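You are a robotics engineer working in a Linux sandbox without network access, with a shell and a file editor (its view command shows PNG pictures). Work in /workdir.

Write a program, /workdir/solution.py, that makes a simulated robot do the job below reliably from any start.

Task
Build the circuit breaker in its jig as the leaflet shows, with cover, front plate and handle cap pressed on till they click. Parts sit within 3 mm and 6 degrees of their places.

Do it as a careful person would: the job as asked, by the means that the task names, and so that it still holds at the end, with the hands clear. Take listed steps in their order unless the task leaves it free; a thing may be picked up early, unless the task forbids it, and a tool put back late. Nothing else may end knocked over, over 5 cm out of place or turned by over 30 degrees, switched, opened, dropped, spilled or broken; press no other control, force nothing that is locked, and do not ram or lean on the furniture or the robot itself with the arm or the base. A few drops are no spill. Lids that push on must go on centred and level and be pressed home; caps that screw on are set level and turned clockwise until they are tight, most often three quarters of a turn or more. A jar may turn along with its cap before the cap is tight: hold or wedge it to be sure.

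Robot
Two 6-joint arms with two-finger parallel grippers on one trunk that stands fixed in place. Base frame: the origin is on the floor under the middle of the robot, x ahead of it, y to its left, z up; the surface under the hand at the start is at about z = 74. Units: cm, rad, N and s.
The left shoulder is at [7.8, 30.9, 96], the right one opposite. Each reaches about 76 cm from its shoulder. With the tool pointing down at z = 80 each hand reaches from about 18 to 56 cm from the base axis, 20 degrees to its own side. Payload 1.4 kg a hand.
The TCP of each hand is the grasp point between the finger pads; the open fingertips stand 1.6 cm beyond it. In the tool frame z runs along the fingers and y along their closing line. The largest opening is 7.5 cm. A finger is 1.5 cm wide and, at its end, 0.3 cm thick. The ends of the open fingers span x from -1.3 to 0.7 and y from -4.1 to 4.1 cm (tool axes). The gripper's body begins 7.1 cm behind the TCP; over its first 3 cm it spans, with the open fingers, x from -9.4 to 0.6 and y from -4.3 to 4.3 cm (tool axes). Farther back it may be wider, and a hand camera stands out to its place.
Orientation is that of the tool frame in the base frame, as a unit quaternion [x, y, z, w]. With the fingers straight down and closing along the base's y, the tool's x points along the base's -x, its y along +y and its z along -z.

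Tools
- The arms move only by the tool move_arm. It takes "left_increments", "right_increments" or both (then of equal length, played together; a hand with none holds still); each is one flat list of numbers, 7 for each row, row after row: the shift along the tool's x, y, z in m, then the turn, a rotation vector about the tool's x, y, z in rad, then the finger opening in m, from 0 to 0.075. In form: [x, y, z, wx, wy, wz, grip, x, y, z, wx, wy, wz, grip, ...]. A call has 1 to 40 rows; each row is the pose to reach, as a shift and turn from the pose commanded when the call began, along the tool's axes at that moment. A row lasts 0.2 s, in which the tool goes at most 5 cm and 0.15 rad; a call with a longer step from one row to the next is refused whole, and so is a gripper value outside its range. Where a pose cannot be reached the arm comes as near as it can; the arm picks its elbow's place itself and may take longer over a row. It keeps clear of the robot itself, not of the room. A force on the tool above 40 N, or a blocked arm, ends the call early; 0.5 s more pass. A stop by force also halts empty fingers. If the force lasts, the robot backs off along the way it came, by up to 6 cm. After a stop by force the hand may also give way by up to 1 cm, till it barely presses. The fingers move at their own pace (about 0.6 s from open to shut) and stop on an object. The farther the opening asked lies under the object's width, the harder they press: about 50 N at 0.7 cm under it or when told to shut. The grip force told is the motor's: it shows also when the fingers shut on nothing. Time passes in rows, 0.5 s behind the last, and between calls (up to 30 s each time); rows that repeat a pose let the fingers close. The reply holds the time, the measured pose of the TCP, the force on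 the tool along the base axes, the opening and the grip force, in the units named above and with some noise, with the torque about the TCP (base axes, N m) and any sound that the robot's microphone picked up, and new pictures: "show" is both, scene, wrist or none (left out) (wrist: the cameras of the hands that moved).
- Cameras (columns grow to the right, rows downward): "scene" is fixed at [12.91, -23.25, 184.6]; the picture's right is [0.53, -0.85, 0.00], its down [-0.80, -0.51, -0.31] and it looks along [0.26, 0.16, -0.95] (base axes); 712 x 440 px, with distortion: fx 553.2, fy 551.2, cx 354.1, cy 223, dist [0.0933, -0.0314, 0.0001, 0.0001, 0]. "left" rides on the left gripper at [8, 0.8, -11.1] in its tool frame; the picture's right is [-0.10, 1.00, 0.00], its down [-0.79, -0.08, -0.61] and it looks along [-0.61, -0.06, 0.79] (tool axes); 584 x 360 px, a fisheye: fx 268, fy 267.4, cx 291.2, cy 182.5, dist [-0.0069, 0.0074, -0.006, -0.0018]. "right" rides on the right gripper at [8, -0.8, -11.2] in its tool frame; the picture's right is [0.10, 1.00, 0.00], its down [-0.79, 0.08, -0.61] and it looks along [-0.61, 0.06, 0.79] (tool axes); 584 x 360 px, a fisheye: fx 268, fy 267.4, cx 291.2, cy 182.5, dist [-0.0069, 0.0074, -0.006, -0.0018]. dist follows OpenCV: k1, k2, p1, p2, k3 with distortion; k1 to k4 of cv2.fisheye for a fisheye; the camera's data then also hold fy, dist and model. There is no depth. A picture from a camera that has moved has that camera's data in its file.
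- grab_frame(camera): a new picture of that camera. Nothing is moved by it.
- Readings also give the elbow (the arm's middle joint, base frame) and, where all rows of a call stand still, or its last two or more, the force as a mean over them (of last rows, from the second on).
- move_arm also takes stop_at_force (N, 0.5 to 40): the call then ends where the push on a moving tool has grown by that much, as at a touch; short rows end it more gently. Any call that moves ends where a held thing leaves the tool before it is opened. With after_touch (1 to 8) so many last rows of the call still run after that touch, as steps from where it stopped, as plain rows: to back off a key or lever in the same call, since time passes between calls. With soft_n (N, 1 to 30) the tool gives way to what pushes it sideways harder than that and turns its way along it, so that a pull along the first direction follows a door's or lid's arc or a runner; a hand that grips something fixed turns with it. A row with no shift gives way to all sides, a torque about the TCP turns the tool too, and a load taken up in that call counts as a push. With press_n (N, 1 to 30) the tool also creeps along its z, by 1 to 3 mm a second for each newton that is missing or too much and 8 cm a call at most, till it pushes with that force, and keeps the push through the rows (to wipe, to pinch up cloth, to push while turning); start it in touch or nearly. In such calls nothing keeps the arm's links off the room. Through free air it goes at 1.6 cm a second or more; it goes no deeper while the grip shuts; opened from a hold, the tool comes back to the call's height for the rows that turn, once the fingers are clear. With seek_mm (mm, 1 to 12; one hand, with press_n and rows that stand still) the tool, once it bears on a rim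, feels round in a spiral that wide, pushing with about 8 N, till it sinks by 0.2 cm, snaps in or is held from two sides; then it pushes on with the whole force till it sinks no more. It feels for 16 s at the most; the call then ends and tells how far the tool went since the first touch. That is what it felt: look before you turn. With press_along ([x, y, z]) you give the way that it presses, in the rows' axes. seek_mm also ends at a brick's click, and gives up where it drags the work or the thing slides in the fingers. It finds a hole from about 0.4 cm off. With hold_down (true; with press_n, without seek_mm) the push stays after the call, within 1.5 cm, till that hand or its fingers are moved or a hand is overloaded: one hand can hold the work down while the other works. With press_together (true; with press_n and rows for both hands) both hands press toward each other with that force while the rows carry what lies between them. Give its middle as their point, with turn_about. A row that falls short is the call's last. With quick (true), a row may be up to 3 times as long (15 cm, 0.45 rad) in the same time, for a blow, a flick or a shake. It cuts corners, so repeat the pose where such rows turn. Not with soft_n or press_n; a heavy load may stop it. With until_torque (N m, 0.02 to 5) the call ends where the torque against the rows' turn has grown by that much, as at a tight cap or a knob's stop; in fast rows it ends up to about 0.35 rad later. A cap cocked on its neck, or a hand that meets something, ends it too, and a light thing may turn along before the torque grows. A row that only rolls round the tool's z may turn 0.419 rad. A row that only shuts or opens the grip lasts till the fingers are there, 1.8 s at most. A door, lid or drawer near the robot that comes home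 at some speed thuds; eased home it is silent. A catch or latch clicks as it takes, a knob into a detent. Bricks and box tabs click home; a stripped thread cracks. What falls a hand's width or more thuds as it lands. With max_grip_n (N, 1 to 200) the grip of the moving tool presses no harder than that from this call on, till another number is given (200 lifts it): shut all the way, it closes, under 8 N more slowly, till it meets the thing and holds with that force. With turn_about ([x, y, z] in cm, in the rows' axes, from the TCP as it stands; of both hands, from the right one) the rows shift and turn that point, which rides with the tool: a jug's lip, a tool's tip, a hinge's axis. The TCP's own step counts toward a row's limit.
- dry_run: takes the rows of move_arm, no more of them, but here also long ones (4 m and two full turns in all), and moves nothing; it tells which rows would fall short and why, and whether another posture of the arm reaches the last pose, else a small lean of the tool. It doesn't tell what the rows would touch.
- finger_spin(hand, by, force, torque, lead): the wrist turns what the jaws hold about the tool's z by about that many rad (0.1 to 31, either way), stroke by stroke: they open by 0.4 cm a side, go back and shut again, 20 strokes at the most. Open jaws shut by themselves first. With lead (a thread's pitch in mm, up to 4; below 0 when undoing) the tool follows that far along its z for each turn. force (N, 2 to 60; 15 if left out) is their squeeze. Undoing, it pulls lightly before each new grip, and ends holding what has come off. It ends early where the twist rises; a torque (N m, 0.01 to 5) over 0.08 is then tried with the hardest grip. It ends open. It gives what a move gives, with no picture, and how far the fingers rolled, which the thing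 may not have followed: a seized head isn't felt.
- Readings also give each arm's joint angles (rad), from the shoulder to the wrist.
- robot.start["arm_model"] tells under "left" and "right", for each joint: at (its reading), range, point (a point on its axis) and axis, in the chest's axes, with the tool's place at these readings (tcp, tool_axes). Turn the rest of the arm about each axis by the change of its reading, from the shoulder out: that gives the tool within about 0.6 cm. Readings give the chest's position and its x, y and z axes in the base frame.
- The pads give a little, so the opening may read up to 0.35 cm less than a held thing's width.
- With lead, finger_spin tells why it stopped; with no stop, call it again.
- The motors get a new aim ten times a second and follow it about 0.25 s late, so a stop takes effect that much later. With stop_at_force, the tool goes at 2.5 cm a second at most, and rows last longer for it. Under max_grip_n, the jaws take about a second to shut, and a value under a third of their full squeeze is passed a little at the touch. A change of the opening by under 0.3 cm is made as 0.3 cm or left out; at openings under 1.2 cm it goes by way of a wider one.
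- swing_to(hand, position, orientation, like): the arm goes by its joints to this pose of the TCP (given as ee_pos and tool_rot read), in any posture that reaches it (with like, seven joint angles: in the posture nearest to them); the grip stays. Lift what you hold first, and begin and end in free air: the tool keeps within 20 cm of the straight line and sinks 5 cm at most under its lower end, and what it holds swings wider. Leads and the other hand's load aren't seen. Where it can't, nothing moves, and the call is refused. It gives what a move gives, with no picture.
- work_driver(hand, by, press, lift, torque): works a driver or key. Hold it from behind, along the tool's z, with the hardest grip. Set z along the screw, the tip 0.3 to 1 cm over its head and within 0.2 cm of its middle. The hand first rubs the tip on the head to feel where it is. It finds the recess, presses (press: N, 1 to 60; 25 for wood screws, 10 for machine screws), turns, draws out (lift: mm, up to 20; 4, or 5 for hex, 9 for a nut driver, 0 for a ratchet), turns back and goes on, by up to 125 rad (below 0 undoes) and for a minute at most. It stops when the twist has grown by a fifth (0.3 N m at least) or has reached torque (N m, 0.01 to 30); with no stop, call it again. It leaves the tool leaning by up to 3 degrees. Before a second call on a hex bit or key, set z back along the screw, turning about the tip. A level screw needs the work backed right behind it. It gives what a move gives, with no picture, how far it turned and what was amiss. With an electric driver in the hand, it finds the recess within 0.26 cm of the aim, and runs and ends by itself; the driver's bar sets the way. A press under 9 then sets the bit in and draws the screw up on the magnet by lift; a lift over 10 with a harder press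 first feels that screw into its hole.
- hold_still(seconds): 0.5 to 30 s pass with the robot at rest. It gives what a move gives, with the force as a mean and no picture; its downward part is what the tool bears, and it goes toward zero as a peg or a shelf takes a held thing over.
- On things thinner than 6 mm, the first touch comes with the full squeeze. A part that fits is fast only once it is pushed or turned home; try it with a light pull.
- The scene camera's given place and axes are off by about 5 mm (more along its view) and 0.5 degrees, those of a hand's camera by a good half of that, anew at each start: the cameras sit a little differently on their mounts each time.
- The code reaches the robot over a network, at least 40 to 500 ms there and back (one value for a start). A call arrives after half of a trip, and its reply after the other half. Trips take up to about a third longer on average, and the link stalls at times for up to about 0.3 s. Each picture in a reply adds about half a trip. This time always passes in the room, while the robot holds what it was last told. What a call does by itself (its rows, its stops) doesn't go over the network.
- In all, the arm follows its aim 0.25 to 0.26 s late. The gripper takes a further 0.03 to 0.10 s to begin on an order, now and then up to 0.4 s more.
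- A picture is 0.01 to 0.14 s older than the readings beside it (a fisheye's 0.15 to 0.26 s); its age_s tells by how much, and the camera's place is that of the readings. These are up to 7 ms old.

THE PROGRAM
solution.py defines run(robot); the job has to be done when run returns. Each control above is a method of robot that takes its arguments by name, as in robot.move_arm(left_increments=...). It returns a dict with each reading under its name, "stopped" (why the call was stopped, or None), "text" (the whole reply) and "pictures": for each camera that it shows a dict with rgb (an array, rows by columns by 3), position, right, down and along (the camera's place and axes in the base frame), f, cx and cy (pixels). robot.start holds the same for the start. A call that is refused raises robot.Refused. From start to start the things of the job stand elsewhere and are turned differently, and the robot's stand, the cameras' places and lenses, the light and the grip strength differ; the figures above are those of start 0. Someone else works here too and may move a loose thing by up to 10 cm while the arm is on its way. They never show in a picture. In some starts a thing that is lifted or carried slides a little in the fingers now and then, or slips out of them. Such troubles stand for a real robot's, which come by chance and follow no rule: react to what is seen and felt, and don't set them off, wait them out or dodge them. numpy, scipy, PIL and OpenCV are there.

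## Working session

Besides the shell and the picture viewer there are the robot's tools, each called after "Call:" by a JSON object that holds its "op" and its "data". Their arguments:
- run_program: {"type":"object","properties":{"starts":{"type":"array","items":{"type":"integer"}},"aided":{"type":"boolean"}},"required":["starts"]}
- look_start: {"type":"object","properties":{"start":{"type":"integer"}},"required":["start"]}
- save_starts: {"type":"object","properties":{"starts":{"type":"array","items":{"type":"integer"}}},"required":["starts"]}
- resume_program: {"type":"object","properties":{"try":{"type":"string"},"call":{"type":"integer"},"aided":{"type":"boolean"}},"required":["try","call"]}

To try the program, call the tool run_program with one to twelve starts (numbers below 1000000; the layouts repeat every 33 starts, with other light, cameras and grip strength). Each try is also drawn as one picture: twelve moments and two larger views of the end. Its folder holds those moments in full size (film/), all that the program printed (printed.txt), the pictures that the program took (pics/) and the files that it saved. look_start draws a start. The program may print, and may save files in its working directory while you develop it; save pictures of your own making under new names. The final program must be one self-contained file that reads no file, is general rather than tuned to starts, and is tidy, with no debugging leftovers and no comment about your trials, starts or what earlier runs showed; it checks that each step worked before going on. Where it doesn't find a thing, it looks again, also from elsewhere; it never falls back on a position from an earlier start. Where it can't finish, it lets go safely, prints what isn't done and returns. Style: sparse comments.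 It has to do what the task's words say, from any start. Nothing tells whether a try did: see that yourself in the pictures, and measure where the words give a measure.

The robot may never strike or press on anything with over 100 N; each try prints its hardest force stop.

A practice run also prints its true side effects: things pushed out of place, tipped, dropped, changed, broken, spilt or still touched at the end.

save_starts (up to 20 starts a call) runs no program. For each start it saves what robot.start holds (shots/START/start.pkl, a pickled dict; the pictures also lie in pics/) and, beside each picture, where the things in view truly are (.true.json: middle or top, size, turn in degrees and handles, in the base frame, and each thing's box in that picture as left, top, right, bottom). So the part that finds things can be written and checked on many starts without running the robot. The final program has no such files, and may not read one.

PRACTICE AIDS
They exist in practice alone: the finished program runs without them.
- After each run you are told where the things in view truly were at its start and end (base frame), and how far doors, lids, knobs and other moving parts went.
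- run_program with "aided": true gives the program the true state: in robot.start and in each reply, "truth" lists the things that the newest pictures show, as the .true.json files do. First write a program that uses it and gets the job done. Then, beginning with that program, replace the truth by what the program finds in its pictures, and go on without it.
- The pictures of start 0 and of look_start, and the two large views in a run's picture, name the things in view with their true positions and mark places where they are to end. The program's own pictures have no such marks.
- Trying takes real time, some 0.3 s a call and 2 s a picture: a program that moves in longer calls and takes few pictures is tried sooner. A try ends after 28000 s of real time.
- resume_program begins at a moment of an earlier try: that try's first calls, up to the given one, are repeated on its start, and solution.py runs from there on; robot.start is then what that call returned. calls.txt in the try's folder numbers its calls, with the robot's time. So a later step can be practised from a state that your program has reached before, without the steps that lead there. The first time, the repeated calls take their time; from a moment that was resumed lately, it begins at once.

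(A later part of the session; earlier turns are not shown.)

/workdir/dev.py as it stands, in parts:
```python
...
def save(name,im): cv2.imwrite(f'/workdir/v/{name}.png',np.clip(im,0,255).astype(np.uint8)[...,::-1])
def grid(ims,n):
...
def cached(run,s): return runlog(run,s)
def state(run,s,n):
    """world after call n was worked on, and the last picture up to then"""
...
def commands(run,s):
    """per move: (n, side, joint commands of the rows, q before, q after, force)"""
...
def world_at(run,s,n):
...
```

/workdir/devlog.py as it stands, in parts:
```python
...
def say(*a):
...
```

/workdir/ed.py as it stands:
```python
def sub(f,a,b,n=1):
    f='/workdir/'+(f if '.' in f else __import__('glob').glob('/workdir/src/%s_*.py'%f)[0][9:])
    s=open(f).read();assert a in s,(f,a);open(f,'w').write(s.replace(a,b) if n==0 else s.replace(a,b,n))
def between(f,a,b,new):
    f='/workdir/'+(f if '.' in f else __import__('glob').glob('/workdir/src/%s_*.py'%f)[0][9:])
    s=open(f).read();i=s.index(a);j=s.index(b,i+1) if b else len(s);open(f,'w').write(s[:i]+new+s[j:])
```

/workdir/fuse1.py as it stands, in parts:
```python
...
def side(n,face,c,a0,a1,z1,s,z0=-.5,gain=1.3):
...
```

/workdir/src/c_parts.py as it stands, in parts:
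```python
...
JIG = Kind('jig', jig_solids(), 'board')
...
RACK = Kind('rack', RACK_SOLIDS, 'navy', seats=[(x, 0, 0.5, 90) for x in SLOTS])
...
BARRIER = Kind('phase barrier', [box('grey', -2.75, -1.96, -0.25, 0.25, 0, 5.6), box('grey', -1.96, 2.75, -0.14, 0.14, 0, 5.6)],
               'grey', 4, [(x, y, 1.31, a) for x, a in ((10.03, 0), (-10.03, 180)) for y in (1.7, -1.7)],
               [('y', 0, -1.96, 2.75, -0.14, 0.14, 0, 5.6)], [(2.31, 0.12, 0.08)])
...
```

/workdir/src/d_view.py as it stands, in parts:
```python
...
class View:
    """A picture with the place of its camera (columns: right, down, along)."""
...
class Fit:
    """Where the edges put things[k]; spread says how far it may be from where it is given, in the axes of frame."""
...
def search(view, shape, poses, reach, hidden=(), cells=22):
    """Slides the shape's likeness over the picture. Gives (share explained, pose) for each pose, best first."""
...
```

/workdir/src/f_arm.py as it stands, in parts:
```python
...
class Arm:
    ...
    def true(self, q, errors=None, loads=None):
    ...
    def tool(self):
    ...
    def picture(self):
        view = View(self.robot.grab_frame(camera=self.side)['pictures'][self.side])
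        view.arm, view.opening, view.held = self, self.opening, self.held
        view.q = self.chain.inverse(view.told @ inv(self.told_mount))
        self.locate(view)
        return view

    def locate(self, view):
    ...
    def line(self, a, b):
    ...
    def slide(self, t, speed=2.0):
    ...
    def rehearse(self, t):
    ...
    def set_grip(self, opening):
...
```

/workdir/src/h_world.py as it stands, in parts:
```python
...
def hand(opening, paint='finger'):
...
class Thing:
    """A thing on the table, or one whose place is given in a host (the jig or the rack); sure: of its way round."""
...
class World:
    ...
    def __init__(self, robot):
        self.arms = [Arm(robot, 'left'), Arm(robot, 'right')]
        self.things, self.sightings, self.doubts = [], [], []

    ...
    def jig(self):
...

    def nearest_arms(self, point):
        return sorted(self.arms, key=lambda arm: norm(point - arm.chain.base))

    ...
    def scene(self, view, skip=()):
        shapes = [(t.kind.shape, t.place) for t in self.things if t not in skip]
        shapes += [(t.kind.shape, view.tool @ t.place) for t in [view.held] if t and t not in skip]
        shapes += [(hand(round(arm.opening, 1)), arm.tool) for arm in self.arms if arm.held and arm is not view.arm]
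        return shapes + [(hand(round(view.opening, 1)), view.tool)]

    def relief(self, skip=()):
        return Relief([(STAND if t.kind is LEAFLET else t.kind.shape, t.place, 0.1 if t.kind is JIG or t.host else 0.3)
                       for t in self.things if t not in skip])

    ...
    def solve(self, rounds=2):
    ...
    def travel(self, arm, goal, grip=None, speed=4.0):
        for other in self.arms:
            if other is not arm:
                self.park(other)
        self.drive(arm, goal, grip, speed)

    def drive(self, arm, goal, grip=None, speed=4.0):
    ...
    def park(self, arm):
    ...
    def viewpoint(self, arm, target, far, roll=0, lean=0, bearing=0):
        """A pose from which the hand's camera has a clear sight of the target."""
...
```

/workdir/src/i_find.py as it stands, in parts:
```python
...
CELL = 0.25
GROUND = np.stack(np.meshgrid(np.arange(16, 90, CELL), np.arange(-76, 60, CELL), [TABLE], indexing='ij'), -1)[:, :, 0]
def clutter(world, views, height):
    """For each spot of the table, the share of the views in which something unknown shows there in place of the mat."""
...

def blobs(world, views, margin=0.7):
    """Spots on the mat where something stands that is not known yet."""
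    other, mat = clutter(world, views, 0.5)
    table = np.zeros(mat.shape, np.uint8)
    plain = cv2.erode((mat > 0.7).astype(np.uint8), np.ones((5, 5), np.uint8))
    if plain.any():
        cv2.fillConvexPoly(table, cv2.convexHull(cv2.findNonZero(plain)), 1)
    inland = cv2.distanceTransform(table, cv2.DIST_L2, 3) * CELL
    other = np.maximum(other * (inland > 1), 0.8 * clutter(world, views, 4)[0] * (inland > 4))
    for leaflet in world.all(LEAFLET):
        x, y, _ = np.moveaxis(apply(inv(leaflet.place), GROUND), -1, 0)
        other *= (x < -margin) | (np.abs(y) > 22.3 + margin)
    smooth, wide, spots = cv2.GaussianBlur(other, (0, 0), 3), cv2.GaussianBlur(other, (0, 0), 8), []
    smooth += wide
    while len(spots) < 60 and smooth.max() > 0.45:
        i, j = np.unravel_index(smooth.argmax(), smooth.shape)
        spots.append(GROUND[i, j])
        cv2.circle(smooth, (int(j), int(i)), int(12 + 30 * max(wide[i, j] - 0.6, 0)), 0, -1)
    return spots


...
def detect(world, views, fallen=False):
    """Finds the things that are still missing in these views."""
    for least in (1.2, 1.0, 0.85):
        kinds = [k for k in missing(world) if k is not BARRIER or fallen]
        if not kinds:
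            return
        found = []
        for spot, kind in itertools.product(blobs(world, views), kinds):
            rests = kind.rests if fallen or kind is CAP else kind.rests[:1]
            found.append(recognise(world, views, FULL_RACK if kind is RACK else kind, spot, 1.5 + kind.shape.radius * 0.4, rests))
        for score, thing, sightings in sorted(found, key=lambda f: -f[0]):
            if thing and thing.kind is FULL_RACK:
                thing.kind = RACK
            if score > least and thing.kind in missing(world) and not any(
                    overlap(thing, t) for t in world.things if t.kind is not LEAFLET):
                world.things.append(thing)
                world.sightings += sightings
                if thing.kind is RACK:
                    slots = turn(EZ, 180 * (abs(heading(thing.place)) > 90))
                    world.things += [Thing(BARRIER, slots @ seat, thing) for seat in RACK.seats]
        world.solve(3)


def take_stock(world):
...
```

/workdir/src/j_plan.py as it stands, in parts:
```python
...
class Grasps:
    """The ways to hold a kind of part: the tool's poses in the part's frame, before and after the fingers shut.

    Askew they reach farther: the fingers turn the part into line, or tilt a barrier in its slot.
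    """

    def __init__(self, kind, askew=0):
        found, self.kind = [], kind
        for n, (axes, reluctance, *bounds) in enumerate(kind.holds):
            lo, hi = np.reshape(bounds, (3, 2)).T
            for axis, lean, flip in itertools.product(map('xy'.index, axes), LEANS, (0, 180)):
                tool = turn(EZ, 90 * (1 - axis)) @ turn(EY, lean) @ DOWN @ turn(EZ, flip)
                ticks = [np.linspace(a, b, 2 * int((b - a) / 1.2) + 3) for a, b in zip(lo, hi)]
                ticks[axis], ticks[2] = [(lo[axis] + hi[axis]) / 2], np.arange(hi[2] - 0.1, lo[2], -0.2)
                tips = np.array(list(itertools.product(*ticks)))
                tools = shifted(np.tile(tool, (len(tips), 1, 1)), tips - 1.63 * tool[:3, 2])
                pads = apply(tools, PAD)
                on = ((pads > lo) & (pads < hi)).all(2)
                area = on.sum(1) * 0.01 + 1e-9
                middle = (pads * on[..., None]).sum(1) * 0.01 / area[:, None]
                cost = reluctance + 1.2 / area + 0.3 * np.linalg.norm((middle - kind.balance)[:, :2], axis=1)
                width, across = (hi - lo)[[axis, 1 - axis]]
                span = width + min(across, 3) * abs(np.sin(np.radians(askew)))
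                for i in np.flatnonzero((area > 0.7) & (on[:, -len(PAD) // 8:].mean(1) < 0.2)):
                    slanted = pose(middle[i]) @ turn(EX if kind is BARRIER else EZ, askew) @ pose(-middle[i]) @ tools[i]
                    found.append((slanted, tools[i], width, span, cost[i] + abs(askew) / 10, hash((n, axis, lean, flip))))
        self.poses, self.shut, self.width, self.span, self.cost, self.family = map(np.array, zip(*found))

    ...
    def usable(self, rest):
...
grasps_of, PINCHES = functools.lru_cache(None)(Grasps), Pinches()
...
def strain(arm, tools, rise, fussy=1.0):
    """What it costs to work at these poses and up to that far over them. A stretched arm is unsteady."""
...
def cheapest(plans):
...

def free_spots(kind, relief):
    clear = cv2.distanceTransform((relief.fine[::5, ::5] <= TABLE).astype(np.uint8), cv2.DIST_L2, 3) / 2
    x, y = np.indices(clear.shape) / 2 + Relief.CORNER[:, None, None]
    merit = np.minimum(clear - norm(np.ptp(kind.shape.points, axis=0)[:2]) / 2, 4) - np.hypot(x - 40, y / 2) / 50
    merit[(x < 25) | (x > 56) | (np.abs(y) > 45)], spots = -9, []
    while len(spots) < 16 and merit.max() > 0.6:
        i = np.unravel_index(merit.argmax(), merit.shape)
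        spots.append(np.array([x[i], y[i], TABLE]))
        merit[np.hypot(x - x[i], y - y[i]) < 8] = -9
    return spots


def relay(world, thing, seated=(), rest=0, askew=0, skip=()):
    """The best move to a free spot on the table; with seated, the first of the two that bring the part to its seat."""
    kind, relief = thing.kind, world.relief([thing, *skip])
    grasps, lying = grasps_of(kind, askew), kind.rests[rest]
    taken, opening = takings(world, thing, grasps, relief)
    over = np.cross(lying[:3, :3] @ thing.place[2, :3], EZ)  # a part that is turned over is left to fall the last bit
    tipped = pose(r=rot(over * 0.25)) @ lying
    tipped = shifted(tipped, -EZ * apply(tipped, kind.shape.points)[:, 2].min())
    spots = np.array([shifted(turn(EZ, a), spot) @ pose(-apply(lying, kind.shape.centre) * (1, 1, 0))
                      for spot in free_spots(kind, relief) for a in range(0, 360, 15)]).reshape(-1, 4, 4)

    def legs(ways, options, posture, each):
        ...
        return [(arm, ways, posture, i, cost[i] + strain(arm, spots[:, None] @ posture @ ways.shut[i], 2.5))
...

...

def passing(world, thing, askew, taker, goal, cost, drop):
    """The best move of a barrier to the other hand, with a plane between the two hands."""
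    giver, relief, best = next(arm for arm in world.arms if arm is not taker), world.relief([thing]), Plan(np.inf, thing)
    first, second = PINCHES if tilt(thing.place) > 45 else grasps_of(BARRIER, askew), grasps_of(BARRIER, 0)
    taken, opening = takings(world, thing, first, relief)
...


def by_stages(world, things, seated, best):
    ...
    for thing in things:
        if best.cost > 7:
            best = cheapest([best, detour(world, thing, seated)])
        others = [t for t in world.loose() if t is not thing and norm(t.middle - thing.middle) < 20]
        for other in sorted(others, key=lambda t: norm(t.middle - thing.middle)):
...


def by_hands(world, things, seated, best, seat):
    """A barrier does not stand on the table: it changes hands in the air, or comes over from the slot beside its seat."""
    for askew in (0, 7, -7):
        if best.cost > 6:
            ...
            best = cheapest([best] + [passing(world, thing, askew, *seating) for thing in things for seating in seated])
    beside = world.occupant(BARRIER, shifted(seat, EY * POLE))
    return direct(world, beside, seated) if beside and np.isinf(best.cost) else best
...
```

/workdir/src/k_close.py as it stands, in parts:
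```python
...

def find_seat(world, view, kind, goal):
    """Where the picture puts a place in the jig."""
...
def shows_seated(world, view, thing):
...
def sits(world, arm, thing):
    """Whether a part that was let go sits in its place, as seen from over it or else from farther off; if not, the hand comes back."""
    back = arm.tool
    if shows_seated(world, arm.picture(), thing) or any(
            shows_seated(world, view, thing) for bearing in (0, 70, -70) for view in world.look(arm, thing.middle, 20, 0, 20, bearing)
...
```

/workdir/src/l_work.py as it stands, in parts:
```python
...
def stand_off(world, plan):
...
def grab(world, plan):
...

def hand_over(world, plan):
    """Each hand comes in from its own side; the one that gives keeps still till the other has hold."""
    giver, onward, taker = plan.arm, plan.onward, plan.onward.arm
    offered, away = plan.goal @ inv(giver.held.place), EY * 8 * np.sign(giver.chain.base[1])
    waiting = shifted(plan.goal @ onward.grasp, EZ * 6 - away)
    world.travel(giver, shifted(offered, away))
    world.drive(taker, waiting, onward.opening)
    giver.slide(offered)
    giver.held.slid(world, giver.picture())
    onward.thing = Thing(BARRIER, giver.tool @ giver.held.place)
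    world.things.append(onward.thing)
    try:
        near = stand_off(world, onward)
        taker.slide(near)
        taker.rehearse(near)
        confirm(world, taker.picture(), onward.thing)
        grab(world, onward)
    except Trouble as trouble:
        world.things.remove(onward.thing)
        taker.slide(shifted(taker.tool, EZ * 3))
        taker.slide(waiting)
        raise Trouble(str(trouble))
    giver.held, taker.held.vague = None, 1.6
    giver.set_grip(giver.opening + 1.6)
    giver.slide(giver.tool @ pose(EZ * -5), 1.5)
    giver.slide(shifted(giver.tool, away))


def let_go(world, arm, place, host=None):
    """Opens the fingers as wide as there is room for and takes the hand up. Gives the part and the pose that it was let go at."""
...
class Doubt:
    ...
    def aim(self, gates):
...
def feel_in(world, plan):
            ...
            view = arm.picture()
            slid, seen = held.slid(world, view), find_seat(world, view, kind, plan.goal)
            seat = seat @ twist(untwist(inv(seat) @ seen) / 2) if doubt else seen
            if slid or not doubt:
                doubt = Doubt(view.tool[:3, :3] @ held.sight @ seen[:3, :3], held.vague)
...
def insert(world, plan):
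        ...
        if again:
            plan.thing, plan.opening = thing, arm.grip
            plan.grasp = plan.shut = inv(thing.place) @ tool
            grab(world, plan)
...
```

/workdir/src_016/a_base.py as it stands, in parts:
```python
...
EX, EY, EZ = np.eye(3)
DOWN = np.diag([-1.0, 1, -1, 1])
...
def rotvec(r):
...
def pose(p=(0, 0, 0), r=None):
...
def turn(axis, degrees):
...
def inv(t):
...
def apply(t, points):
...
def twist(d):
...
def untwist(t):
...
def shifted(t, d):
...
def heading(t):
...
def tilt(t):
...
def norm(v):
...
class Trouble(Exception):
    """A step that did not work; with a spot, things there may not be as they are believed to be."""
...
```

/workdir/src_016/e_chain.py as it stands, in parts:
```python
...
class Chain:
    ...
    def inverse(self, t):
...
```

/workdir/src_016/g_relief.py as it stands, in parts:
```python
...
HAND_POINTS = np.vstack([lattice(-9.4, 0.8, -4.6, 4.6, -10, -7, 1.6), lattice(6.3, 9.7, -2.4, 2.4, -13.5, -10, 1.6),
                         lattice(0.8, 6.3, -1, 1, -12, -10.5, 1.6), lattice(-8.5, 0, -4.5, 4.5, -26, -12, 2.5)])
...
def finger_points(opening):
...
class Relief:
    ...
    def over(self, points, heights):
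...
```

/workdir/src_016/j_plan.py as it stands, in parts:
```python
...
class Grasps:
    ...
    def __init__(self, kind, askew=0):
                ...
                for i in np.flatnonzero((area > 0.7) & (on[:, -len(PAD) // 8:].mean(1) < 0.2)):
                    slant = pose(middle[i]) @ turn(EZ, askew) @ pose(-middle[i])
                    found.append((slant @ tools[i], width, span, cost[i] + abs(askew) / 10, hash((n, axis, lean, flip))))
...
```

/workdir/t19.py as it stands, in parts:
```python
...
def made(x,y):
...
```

```bash
cd /workdir && cat runs/017_start2/*.txt | grep -i -n "barrier" | grep -v MARK | tail -30 | cut -c1-250; cat runs/017_start2/printed.txt
```

```text
145:75 TROUBLE the phase barrier is not where it was
146:85 TROUBLE the phase barrier is not where it was
147:95 TROUBLE the phase barrier is not where it was
148:105 TROUBLE the phase barrier is not where it was
149:115 TROUBLE the phase barrier is not where it was
150:125 TROUBLE the phase barrier is not where it was
151:135 TROUBLE the phase barrier is not where it was
152:Stopped: the phase barrier is not where it was. Not fitted: phase barrier, phase barrier, phase barrier.
155:34 phase barrier [10.03  1.7   1.31] phas [45. 25.] Ry50/50=8.0
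182:57 phase barrier [10.03 -1.7   1.31] phas [48. 25.] Ly45/45>[38.  7.]=8.2 then phas [48. 25.] Ry40/40=0.0
193:75 TROUBLE the phase barrier is not where it was
195:75 phase barrier [10.03 -1.7   1.31] phas [48. 24.] Ly45/45>[38.  7.]=8.2 then phas [38.  7.] Ry40/40=0.0
199:85 TROUBLE the phase barrier is not where it was
201:85 phase barrier [10.03 -1.7   1.31] phas [48. 24.] Ly45/45>[38.  7.]=8.2 then phas [38.  7.] Ry40/40=0.0
205:95 TROUBLE the phase barrier is not where it was
207:95 phase barrier [10.03 -1.7   1.31] phas [48. 24.] Ly45/45>[38.  7.]=8.2 then phas [38.  7.] Ry40/40=0.0
211:105 TROUBLE the phase barrier is not where it was
213:105 phase barrier [10.03 -1.7   1.31] phas [48. 24.] Ly45/45>[38.  7.]=8.2 then phas [38.  7.] Ry40/40=0.0
217:115 TROUBLE the phase barrier is not where it was
219:115 phase barrier [10.03 -1.7   1.31] phas [48. 24.] Ly45/45>[38.  7.]=8.2 then phas [38.  7.] Ry40/40=0.0
223:125 TROUBLE the phase barrier is not where it was
225:125 phase barrier [10.03 -1.7   1.31] phas [48. 24.] Ly45/45>[38.  7.]=8.2 then phas [38.  7.] Ry40/40=0.0
229:135 TROUBLE the phase barrier is not where it was
75 TROUBLE the phase barrier is not where it was
85 TROUBLE the phase barrier is not where it was
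95 TROUBLE the phase barrier is not where it was
105 TROUBLE the phase barrier is not where it was
115 TROUBLE the phase barrier is not where it was
125 TROUBLE the phase barrier is not where it was
135 TROUBLE the phase barrier is not where it was
Stopped: the phase barrier is not where it was. Not fitted: phase barrier, phase barrier, phase barrier.
calls 144 pictures 39 real 460 cpu 72
```

```bash
cd /workdir && ./py <<'E'
ims=[]
for n in (38,41,46):
    w,v=state(17,2,n)
    ims.append(cv2.resize(v.rgb[40:340,140:440],None,fx=1.6,fy=1.6,interpolation=cv2.INTER_CUBIC))
save('a',grid(ims,3))
for n,h,Q,q0,q1,f in commands(17,2):
    if n in(40,42):
        w=world_at(17,2,n-1);a=w.arms[1]
        for q in Q: t=a.true(q);print(n,t[:3,3],np.degrees(rotvec(t[:3,:3]@a.true(Q[0])[:3,:3].T)))
w=world_at(17,2,39);print(w.arms[1].tool,[ (t.middle,heading(t.place)) for t in w.things if t.kind in(RACK,BARRIER)])
E
sed -n 1,12p runs/017_start2/calls.txt | cut -c1-200
```

```text
40 [45.4  22.57 77.91] [0. 0. 0.]
40 [45.4  22.57 77.91] [-0.  0.  0.]
40 [45.4  22.57 77.91] [-0.  0.  0.]
42 [45.4  22.57 77.91] [0. 0. 0.]
42 [45.2  23.04 80.5 ] [ 1.32  0.88 -0.76]
42 [45.17 23.02 82.94] [ 1.32  0.88 -0.76]
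42 [45.13 22.98 86.68] [ 1.32  0.88 -0.76]
42 [46.51 21.73 88.3 ] [ 0.51  1.44 -5.27]
42 [48.43 19.82 88.02] [ -0.48   2.16 -12.31]
42 [50.14 17.76 87.94] [ -1.26   2.9  -19.39]
42 [51.7  15.58 87.88] [ -1.76   3.57 -26.5 ]
42 [53.08 13.29 87.84] [ -1.98   4.16 -33.63]
42 [54.29 10.92 87.82] [ -1.92   4.66 -40.77]
42 [55.33  8.46 87.82] [ -1.58   5.05 -47.91]
42 [56.2   5.93 87.84] [ -0.96   5.33 -55.04]
42 [56.89  3.34 87.87] [ -0.06   5.48 -62.14]
42 [57.4   0.7  87.91] [  1.12   5.49 -69.21]
42 [57.73 -1.99 87.98] [  2.59   5.34 -76.23]
42 [57.88 -4.71 88.05] [  4.35   5.01 -83.19]
42 [57.84 -7.46 88.15] [  6.4    4.49 -90.07]
42 [57.62 -7.97 84.98] [  5.27   4.84 -91.15]
42 [57.61 -7.98 83.87] [  5.27   4.84 -91.15]
42 [57.61 -7.98 83.87] [  5.27   4.84 -91.15]
[[ 0.11 -0.99  0.06 45.44]
 [-0.64 -0.02  0.77 22.84]
 [-0.76 -0.12 -0.63 78.88]
 [ 0.    0.    0.    1.  ]] [(array([49.16, 24.64, 75.  ]), np.float64(-178.8419191560928)), (array([45.42, 24.88, 77.3 ]), np.float64(91.46318722078857)), (array([47.86, 24.61, 77.3 ]), np.float64(91.15808084390717)), (array([50.46, 24.67, 77.3 ]), np.float64(91.15808084390717)), (array([53.06, 24.72, 77.3 ]), np.float64(91.15808084390717))]
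1 3.0 s move_arm
2 6.3 s move_arm
3 6.4 s grab_frame
4 9.1 s move_arm
5 9.2 s grab_frame
6 12.2 s move_arm
7 12.3 s grab_frame
8 15.2 s move_arm
9 15.3 s grab_frame
10 18.1 s move_arm
11 18.3 s grab_frame
12 22.1 s move_arm
```

View /workdir/v/a.png

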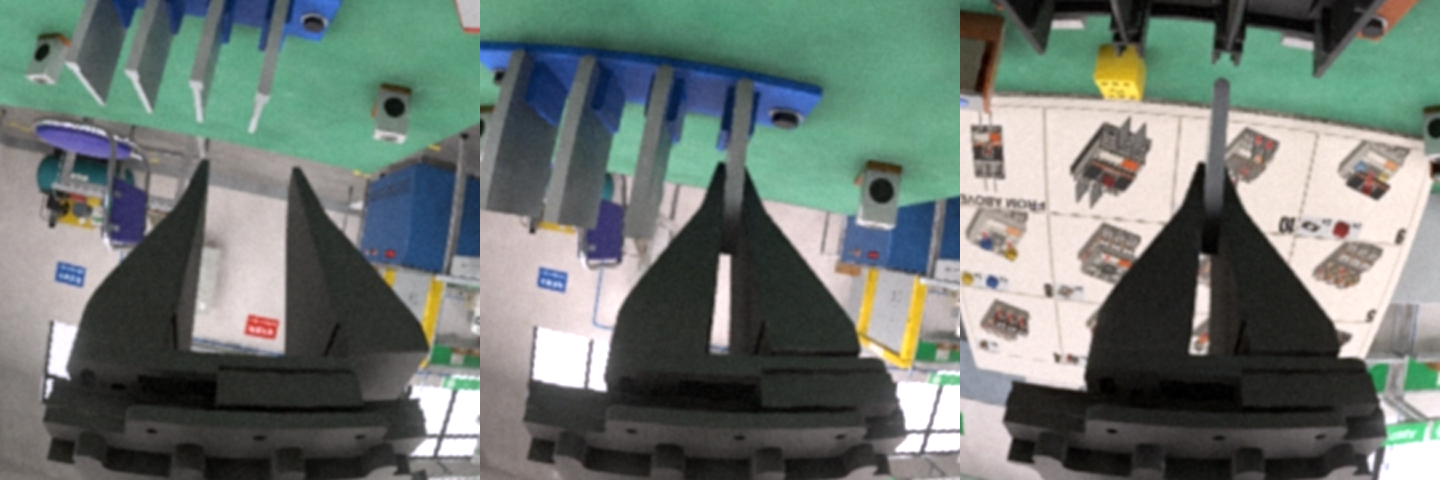

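```bash
cd /workdir && cat t19.py; ./py <<'E'
ims=[]
for run,s in ((17,13),(17,2),(17,5),(17,9),(16,38),(16,40),(16,48),(16,59)):
    d=cached(run,s);w=world_at(run,s,34);views=[]
    for n in range(1,35):
        if d['log'][n-1][0]=='grab_frame':
            v=View(list(d['log'][n-1][2]['pictures'].values())[0]);side=d['log'][n-1][1]['camera'];a=[a for a in w.arms if a.side==side][0]
            v.arm,v.opening,v.held=a,7.5,None;v.q=a.chain.inverse(v.told@inv(a.told_mount));a.locate(v);views.append(v)
    other,mat=clutter(w,views,0.0)
    im=np.stack([other*255,mat*255,0*mat],-1)[::-1,::-1].copy()
    for x in (20,25,30): cv2.line(im,(0,int(im.shape[0]-(x-16)*4)),(im.shape[1],int(im.shape[0]-(x-16)*4)),(255,255,255))
    for y in (-45,0,45): c=int(im.shape[1]-(y+76)*4);cv2.line(im,(c,0),(c,im.shape[0]),(255,255,255))
    cv2.putText(im,str(s),(5,20),0,.7,(255,255,255),2);ims.append(im)
save('a',grid(ims,3))
for n in (112,114,115): print(world_at(17,13,n).arms[0].tool.round(2))
E
```

```text
from t6 import *
def made(x,y):
    w=World(R0(0));jig=Thing(JIG,pose((x,y,74)));rack=Thing(RACK,pose((x,y+34,74)))
    w.things=[jig,rack,Thing(LEAFLET,pose((x+23,y+10,74)))]+[Thing(BARRIER,s,rack) for s in RACK.seats]+[Thing(k,s,jig) for k in ORDER[:-1] for s in k.seats]
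    return w
def brief(w,p):
    t=lambda g:'%.0f'%np.degrees(np.arctan2(g[0,2],-g[2,2]))+'cf'[int(g[2,0]>0)]+'(%.1f,%.1f)'%tuple(apply(g,(0,0,1.63))[[0,2]])
    return p.arm.side[0]+t(p.grasp)+('>'+t(p.onward.grasp)+'@%.0f,%.0f,%.0f'%(*p.goal[:2,3],heading(p.goal)) if p.onward else '')+'=%.1f'%p.cost
if __name__=='__main__':
  for x,y in ((55,-5),(56,-5),(56.5,-6),(54,-4)):
    w=made(x,y);o=[];t0=time.time()
    for _ in range(6):
        if not open_steps(w): break
        seat=open_steps(w)[0][1]
        try: p=plan_move(w,[t for t in w.all(BARRIER) if t.host is not w.jig],seat)
        except Trouble as e: o.append(str(e));break
        o.append(brief(w,p));w.things.remove(p.thing);w.things.append(Thing(BARRIER,seat,w.jig))
    print(x,y,' | '.join(o),'%.0fs'%(time.time()-t0))
[[ 0.2   0.97  0.16 31.83]
 [ 0.74 -0.26  0.62 18.32]
 [ 0.64 -0.   -0.77 80.84]
 [ 0.    0.    0.    1.  ]]
[[ 0.2   0.97  0.16 31.67]
 [ 0.73 -0.26  0.63 18.34]
 [ 0.65 -0.   -0.76 76.48]
 [ 0.    0.    0.    1.  ]]
[[ 0.2   0.97  0.16 31.7 ]
 [ 0.73 -0.26  0.63 18.39]
 [ 0.65 -0.   -0.76 76.5 ]
 [ 0.    0.    0.    1.  ]]
```

View /workdir/v/a.png

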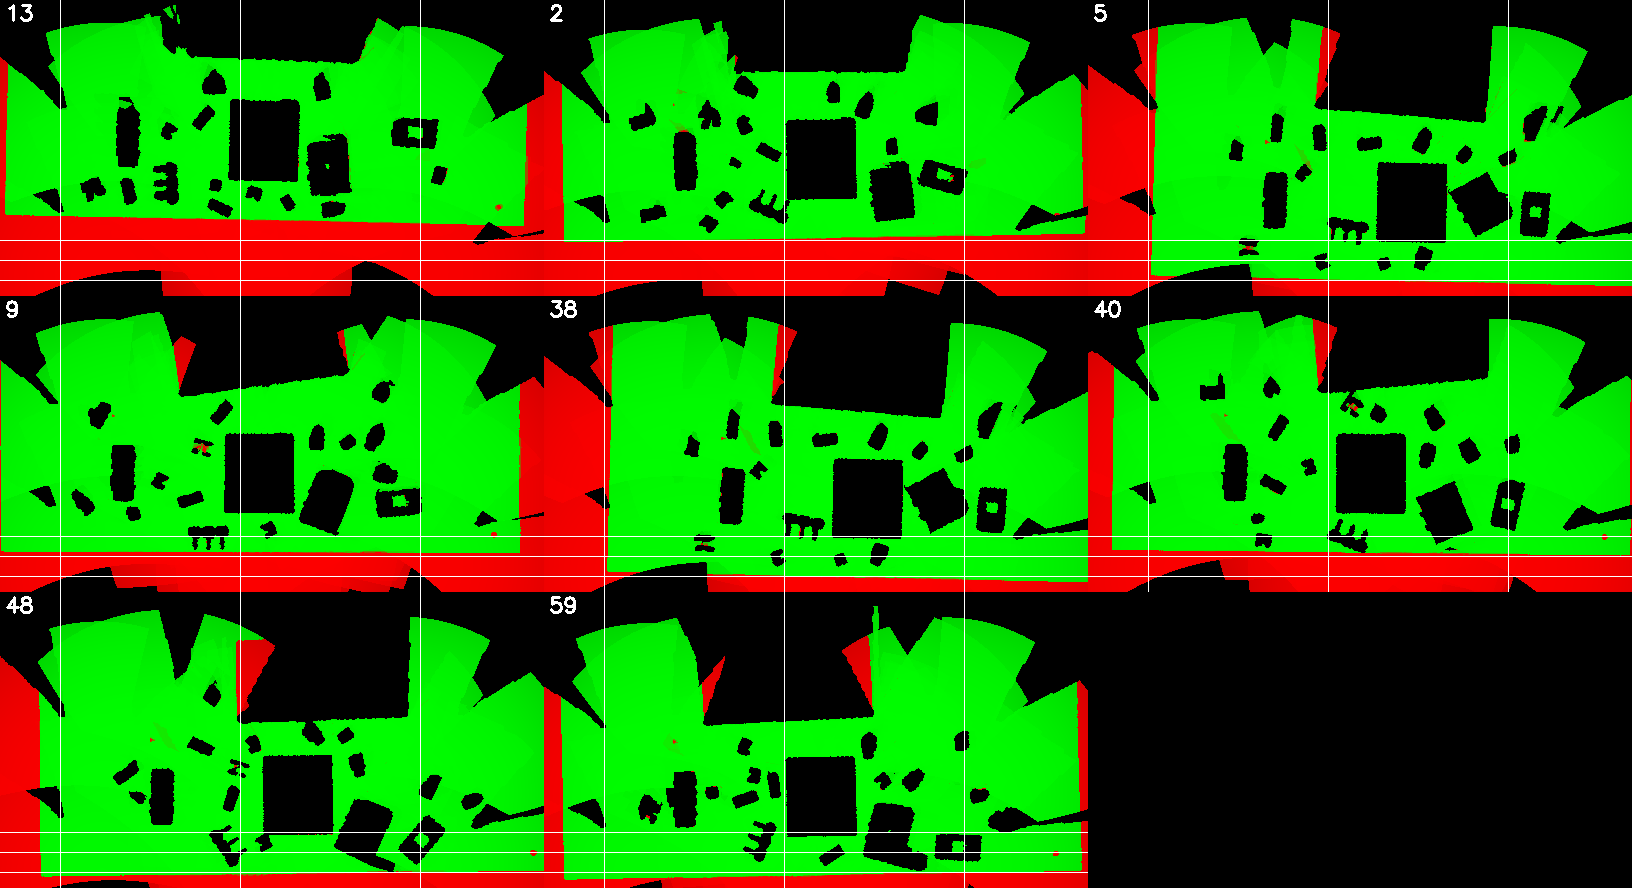

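```bash
cd /workdir && cp -r src src_017 && python - <<'E'
from ed import *
# table outline
between('i','def blobs','    other = np.maximum(other', '''def inland(mat):
    """How far each spot lies within the outline of the mat."""
    table = np.zeros(mat.shape, np.uint8)
    plain = cv2.erode((mat > 0.7).astype(np.uint8), np.ones((5, 5), np.uint8))
    pieces = cv2.findContours(plain, cv2.RETR_EXTERNAL, cv2.CHAIN_APPROX_SIMPLE)[0]
    if pieces:
        least = max(map(cv2.contourArea, pieces)) / 10
        cv2.fillConvexPoly(table, cv2.convexHull(np.vstack([p for p in pieces if cv2.contourArea(p) >= least])), 1)
    return cv2.distanceTransform(table, cv2.DIST_L2, 3) * CELL


def blobs(world, views, margin=0.7):
    """Spots on the mat where something stands that is not known yet."""
    other, mat = clutter(world, views, 0.5)
    within = inland(mat)
''')
sub('i','other * (inland > 1), 0.8 * clutter(world, views, 4)[0] * (inland > 4)','other * (within > 1), 0.8 * clutter(world, views, 4)[0] * (within > 4)')
sub('i','''        world.solve(3)
    return views''','''        world.solve(3)
    world.inland = inland(clutter(world, views, 0)[1])
    return views''')
sub('h',"self.things, self.sightings, self.doubts = [], [], []","self.things, self.sightings, self.doubts, self.inland = [], [], [], None")
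between('j','def free_spots','def relay','''def free_spots(world, kind, relief):
    bare = relief.over(GROUND[..., None, :], relief.fine) >= 0
    clear = np.minimum(cv2.distanceTransform(bare.astype(np.uint8), cv2.DIST_L2, 3) * CELL, world.inland - 1)
    x, y, _ = np.moveaxis(GROUND, -1, 0)
    merit = np.minimum(clear - norm(np.ptp(kind.shape.points, axis=0)[:2]) / 2, 4) - np.hypot(x - 40, y / 2) / 50
    merit[(x < 25) | (x > 58) | (np.abs(y) > 45)], spots = -9, []
    while len(spots) < 16 and merit.max() > 0.6:
        spots.append(GROUND.reshape(-1, 3)[merit.argmax()])
        merit[np.linalg.norm(GROUND - spots[-1], axis=2) < 8] = -9
    return spots


''')
sub('j','free_spots(kind, relief) for a','free_spots(world, kind, relief) for a')
sub('l','free_spots(kind, relief) for a','free_spots(world, kind, relief) for a')
# no askew barriers
sub('j','''in the part's frame, before and after the fingers shut.

    Askew they reach farther: the fingers turn the part into line, or tilt a barrier in its slot.
    """''','''in the part's frame, before and after the fingers shut.

    Askew they reach farther, and turn the part into line as they shut.
    """''')
sub('j','turn(EX if kind is BARRIER else EZ, askew)','turn(EZ, askew)')
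sub('j','def passing(world, thing, askew, taker, goal, cost, drop):','def passing(world, thing, taker, goal, cost, drop):')
sub('j','giver, relief, best = next(arm for arm in world.arms if arm is not taker), world.relief([thing])','giver, relief, best = world.other(taker), world.relief([thing])')
sub('j','else grasps_of(BARRIER, askew), grasps_of','else grasps_of(BARRIER, 0), grasps_of')
between('j','    for askew in (0, 7, -7):','    beside =','''    if best.cost > 7:
        best = cheapest([best] + [passing(world, thing, *seating) for thing in things for seating in seated])
''')
sub('h','''    def nearest_arms''','''    def other(self, arm):
        return self.arms[arm is self.arms[0]]

    def nearest_arms''')
between('h','        shapes += [(hand(round(arm.opening','    def relief','''        return shapes + view.beside + [(hand(round(view.opening, 1)), view.tool)]

''')
sub('h','''        for other in self.arms:
            if other is not arm:
                self.park(other)
''','''        self.park(self.other(arm))
''')
sub('f','view.arm, view.opening, view.held = self, self.opening, self.held','view.arm, view.opening, view.held, view.beside = self, self.opening, self.held, []')
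# hand-over
between('l','def hand_over','def let_go','''def hand_over(world, plan):
    """Each hand comes in from its own side; the one that gives keeps still till the other has hold."""
    giver, onward, taker = plan.arm, plan.onward, plan.onward.arm
    offered, away = plan.goal @ inv(giver.held.place), EY * 8 * np.sign(giver.chain.base[1])
    waiting = shifted(plan.goal @ onward.grasp, EZ * 6 - away)
    world.travel(giver, shifted(offered, away))
    world.drive(taker, waiting, onward.opening)
    giver.slide(offered)
    onward.thing = Thing(BARRIER, giver.tool @ giver.held.place)
    world.things.append(onward.thing)
    try:
        near = stand_off(world, onward)
        taker.slide(near)
        taker.rehearse(near)
        grab(world, onward)
    except Trouble as trouble:
        world.things.remove(onward.thing)
        taker.slide(shifted(taker.tool, EZ * 3))
        taker.slide(waiting)
        raise Trouble(str(trouble))
    giver.held = None
    giver.set_grip(giver.opening + 1.6)
    giver.slide(giver.tool @ pose(EZ * -5), 1.5)
    giver.slide(shifted(giver.tool, away))


''')
sub('k','''def find_seat(''','''def side_view(world, arm, goal):
    """The other hand's picture of a barrier's place; the hand that is over it sees a barrier only edge-on."""
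    other, point = world.other(arm), apply(world.jig.place @ goal, EZ * 4)
    x, y, _ = point - other.chain.base
    across = -90 * np.sign(other.chain.base[1]) - np.degrees(np.arctan2(y, x))
    for share in (0.7, 0.4, 1, 0):
        tool = world.viewpoint(other, point, 25, 0, 35, across * share)
        if tool is not None:
            if norm((other.tool - tool)[:3, 3]) > 3:
                world.drive(other, tool)
            view = other.picture()
            view.beside = [(hand(round(arm.opening, 1)), arm.tool)]
            return view
    raise Trouble('the place of the barrier cannot be seen from the side')


def measure_barrier(world, arm, goal, seat):
    """Corrects the place of a barrier in the fingers by how it stands over its seat. Gives whether that was much."""
    view, shape, middle = side_view(world, arm, goal), BARRIER.shape, pose(BARRIER.shape.centre)
    place, hidden = find_seat(world, view, BARRIER, goal) @ inv(seat) @ arm.tool @ arm.held.place, world.scene(view)
    poses = [place @ middle @ turn(EY, a) @ inv(middle) for a in (0, -8, 8, -16, 16)]
    fits = [Fit(view, [(shape, place)] + hidden, 0, (1, 0.04, 1, 0.005, 0.3, 0.005), (6, 4, 3, 2, 2, 2), place @ middle, guess)
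            for guess in (place, search(view, shape, poses, 1.5, hidden)[0][1])]
    fit = max(fits, key=lambda f: f.score)
    change = untwist(inv(place) @ fit.place) * (1, 0, 1, 0, 1, 0) * (fit.score > 0.45)
    say('   side %.2f %.2f %d' % (fits[0].score, fits[1].score, fit.seen), change[:3], np.degrees(change[3:]))
    arm.held.local = arm.held.local @ twist(change)
    return norm(change) > 0.15


def find_seat(''')
sub('k','''    back = arm.tool
    if shows_seated(world, arm.picture(), thing) or any(''','''    back, first = arm.tool, side_view(world, arm, thing.local) if thing.kind is BARRIER else arm.picture()
    if shows_seated(world, first, thing) or any(''')
sub('l','''            slid, seen = held.slid(world, view), find_seat(world, view, kind, plan.goal)
            seat = seat @ twist(untwist(inv(seat) @ seen) / 2) if doubt else seen
''','''            seen = find_seat(world, view, kind, plan.goal)
            seat = seat @ twist(untwist(inv(seat) @ seen) / 2) if doubt else seen
            slid = measure_barrier(world, arm, plan.goal, seat) if kind is BARRIER else held.slid(world, view)
''')
sub('l','''            plan.thing, plan.opening = thing, arm.grip
''','''            thing.local, thing.host = thing.place, None
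            plan.thing, plan.opening = thing, arm.grip
''')
sub('t19.py',"    return w\n","    w.inland=np.maximum(GROUND[...,0]-x+20,0)\n    return w\n")
sub('t19.py',"((55,-5),(56,-5),(56.5,-6),(54,-4))","((45,-5),(45,-15),(50,-10),(40,-20),(50,-20),(45,-10),(40,-10),(55,-5),(56.5,-6),(40,-15),(40,-5),(50,-5),(50,-15))")
sub('t19.py',"o.append(brief(w,p));","o.append(brief(w,p)+side(w,p));")
sub('t19.py',"def brief","""def side(w,p):
    p=p.onward or p;other=w.other(p.arm);point=apply(w.jig.place@p.goal,EZ*4);x,y,_=point-other.chain.base
    across=-90*np.sign(other.chain.base[1])-np.degrees(np.arctan2(y,x))
    for share in (.7,.4,1,0):
        t=w.viewpoint(other,point,25,0,35,across*share)
        if t is not None:
            d=point-apply(t,other.mount[:3,3]);H=lambda t,o:apply(t,np.vstack([HAND_POINTS[::3],finger_points(o)[::9]]))
            gap=np.linalg.norm(H(t,3.)[:,None]-H(w.jig.place@p.goal@p.grasp,2.)[None],axis=2).min()
            return ' <az%.0f el%.0f d%.0f gap%.0f>'%(np.degrees(np.arctan2(d[1],d[0])),np.degrees(np.arcsin(-d[2]/norm(d))),norm(d),gap)
    return ' <NONE>'
def brief""")
E
OMP_NUM_THREADS=1 python t19.py
```

```text
45 -5 l35c(-0.8,3.3)=3.3 <az72 el37 d25 gap0> | l40c(-0.8,3.7)=4.7 <az71 el37 d25 gap1> | l0c(0.4,3.5)=0.6 <az76 el37 d25 gap1> | l-10c(-0.2,3.5)=0.7 <az75 el37 d25 gap1> 8s
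45 -15 r35c(-0.8,3.3)=3.1 <az-75 el27 d25 gap2> | r40c(-0.8,3.7)=4.0 <az-76 el27 d25 gap2> | l-10f(1.0,3.5)=1.9 <az72 el37 d25 gap0> | l-20f(-0.8,4.1)=2.0 <az70 el37 d25 gap1> 6s
50 -10 l-50f(1.6,2.1)>40c(-0.8,3.7)@38,7,90=8.3 <az-74 el27 d25 gap2> | l-50f(1.6,2.1)>40c(-0.8,3.7)@38,7,90=8.3 <az-74 el27 d25 gap2> | l-20c(-0.2,3.5)=1.3 <az73 el37 d25 gap0> | l-30c(-0.2,3.7)=2.2 <az71 el37 d25 gap1> 23s
40 -20 r20c(-0.2,3.5)=1.2 <az-77 el27 d25 gap2> | r20c(-0.8,3.5)=1.8 <az-78 el27 d25 gap2> | l-20f(-0.8,4.1)=1.9 <az71 el37 d25 gap1> | r0c(0.4,3.5)=0.5 <az-83 el37 d25 gap1> | l-20f(-0.8,4.1)=1.9 <az71 el37 d25 gap1> 9s
50 -20 r35c(-0.8,3.3)=3.3 <az-76 el17 d25 gap3> | r40c(-0.8,3.7)=4.6 <az-76 el7 d25 gap5> | l-30f(1.6,3.3)=3.9 <az69 el37 d25 gap2> | l-45f(1.6,2.7)=7.3 <az67 el37 d25 gap1> 8s
45 -10 r45c(-0.8,4.9)=5.9 <az-74 el37 d25 gap1> | l-50f(1.6,2.1)>40c(-0.8,3.7)@38,7,90=8.3 <az-75 el27 d25 gap2> | l-10c(-0.2,3.5)=0.8 <az74 el37 d25 gap1> | l-20c(-0.2,3.5)=1.3 <az73 el37 d25 gap0> 14s
40 -10 r40c(-0.2,3.7)=3.5 <az-75 el37 d25 gap0> | r40c(-0.8,3.7)=4.3 <az-76 el37 d25 gap0> | l0c(0.4,3.5)=0.6 <az76 el37 d25 gap1> | l-10c(-0.2,3.5)=0.8 <az74 el37 d25 gap1> 6s
55 -5 l-40f(1.6,2.1)>45c(-1.4,4.9)@38,7,90=10.1 <az-72 el17 d25 gap3> | l-45c(2.2,2.7)>45c(-1.4,4.9)@30,0,90=10.1 <az-73 el17 d25 gap3> | l-20c(-0.2,3.5)=1.7 <az73 el37 d25 gap0> | r-10c(-0.2,3.5)=0.7 <az-76 el37 d25 gap1> | it cannot be taken hold of where it lies 15s
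56.5 -6 l-40f(1.6,2.1)>45c(-1.4,4.7)@38,7,90=11.1 <az-72 el17 d25 gap3> | l-45c(2.2,2.7)>45c(-1.4,4.9)@30,0,90=10.9 <az-73 el17 d25 gap3> | l-20c(-0.2,3.5)=4.7 <az73 el37 d25 gap0> | r-10c(-0.2,3.5)=0.7 <az-76 el37 d25 gap1> | it cannot be taken hold of where it lies 11s
40 -15 r30c(-0.2,3.7)=2.1 <az-76 el37 d25 gap0> | r35c(-0.2,3.9)=2.7 <az-77 el37 d25 gap1> | l-10f(-0.8,3.7)=1.0 <az73 el37 d25 gap0> | l-20f(-1.4,4.1)=1.4 <az72 el37 d25 gap1> 6s
40 -5 l30c(-0.2,3.7)=2.1 <az72 el37 d25 gap1> | l35c(-0.8,3.3)=2.9 <az71 el37 d25 gap0> | l0c(0.4,3.5)=0.6 <az77 el37 d25 gap1> | l0c(0.4,3.5)=0.6 <az76 el37 d25 gap1> 6s
50 -5 l45c(-0.8,4.9)=6.2 <az71 el37 d25 gap0> | l-50f(1.6,2.1)>40c(-0.8,3.7)@38,7,90=8.3 <az-73 el27 d25 gap2> | l-10c(-0.2,3.5)=0.7 <az74 el37 d25 gap1> | l-20c(-0.2,3.5)=1.2 <az73 el37 d25 gap0> 13s
50 -15 r45c(-0.8,4.9)=5.9 <az-75 el17 d25 gap4> | l-50f(1.6,2.1)>40c(-0.8,3.7)@38,7,90=8.3 <az-75 el17 d25 gap3> | l-35c(-0.8,3.9)=2.8 <az71 el37 d25 gap1> | l-30f(1.6,3.3)=3.4 <az69 el37 d25 gap2> 12s
```

```bash
cd /workdir && cat > t22.py <<'E'
from t19 import *
w=made(55,-5);g=grasps_of(BARRIER,0)
for x in (58.9,59.9,60.9):
  for ask in (0,2,3,4,5,7):
    place=pose((x,29,74.5))@turn(EZ,90)
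    best=[]
    for s in (1,-1):
        tools=place@pose(EZ*.75)@turn(EX,s*ask)@pose(EZ*-.75)@g.poses
        i=np.flatnonzero(g.usable(0));a=w.arms[0];c=strain(a,tools[i],2.5)+g.cost[i];k=c.argmin();q=a.aim(tools[i[k]])
        best.append((c[k],s,tilt(tools[i[k]]@DOWN),q[2],np.isfinite(c).sum()))
    print(x,ask,np.round(min(best),2))
for s in (13,32):
    for f in glob.glob('runs/01*_start%d'%s): print(f)
for t in world_at(17,13,34).things:
    if t.kind in(JIG,RACK,BARRIER): print(t.kind.name,t.middle)
print(world_at(17,13,34).arms[0].errors[10:13])
E
OMP_NUM_THREADS=1 python t22.py
```

```text
58.9 0 [inf -1. 70.  0.  0.]
58.9 2 [ 3.85 -1.    2.    0.41  5.  ]
58.9 3 [  1.75  -1.     3.     0.49 461.  ]
58.9 4 [  1.19  -1.     4.     0.57 759.  ]
58.9 5 [  0.86  -1.     5.     0.63 987.  ]
58.9 7 [   0.51   -1.      7.      0.75 1330.  ]
59.9 0 [inf -1. 70.  0.  0.]
59.9 2 [  inf -1.   70.01  0.    0.  ]
59.9 3 [  inf -1.   70.03  0.    0.  ]
59.9 4 [  inf -1.   70.05  0.    0.  ]
59.9 5 [  1.75  -1.     5.     0.49 480.  ]
59.9 7 [  0.87  -1.     7.     0.63 980.  ]
60.9 0 [inf -1. 70.  0.  0.]
60.9 2 [  inf -1.   70.01  0.    0.  ]
60.9 3 [  inf -1.   70.03  0.    0.  ]
60.9 4 [  inf -1.   70.05  0.    0.  ]
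60.9 5 [  inf -1.   70.08  0.    0.  ]
60.9 7 [  1.75  -1.     7.     0.49 494.  ]
runs/010_start13
runs/017_start13
runs/011_start32
jig [54.42 -6.13 75.81]
rack [55.03 27.83 75.  ]
phase barrier [51.13 27.96 77.3 ]
phase barrier [53.73 27.87 77.3 ]
phase barrier [56.33 27.78 77.3 ]
phase barrier [58.93 27.69 77.3 ]
[-0.14  0.18 -0.36]
```

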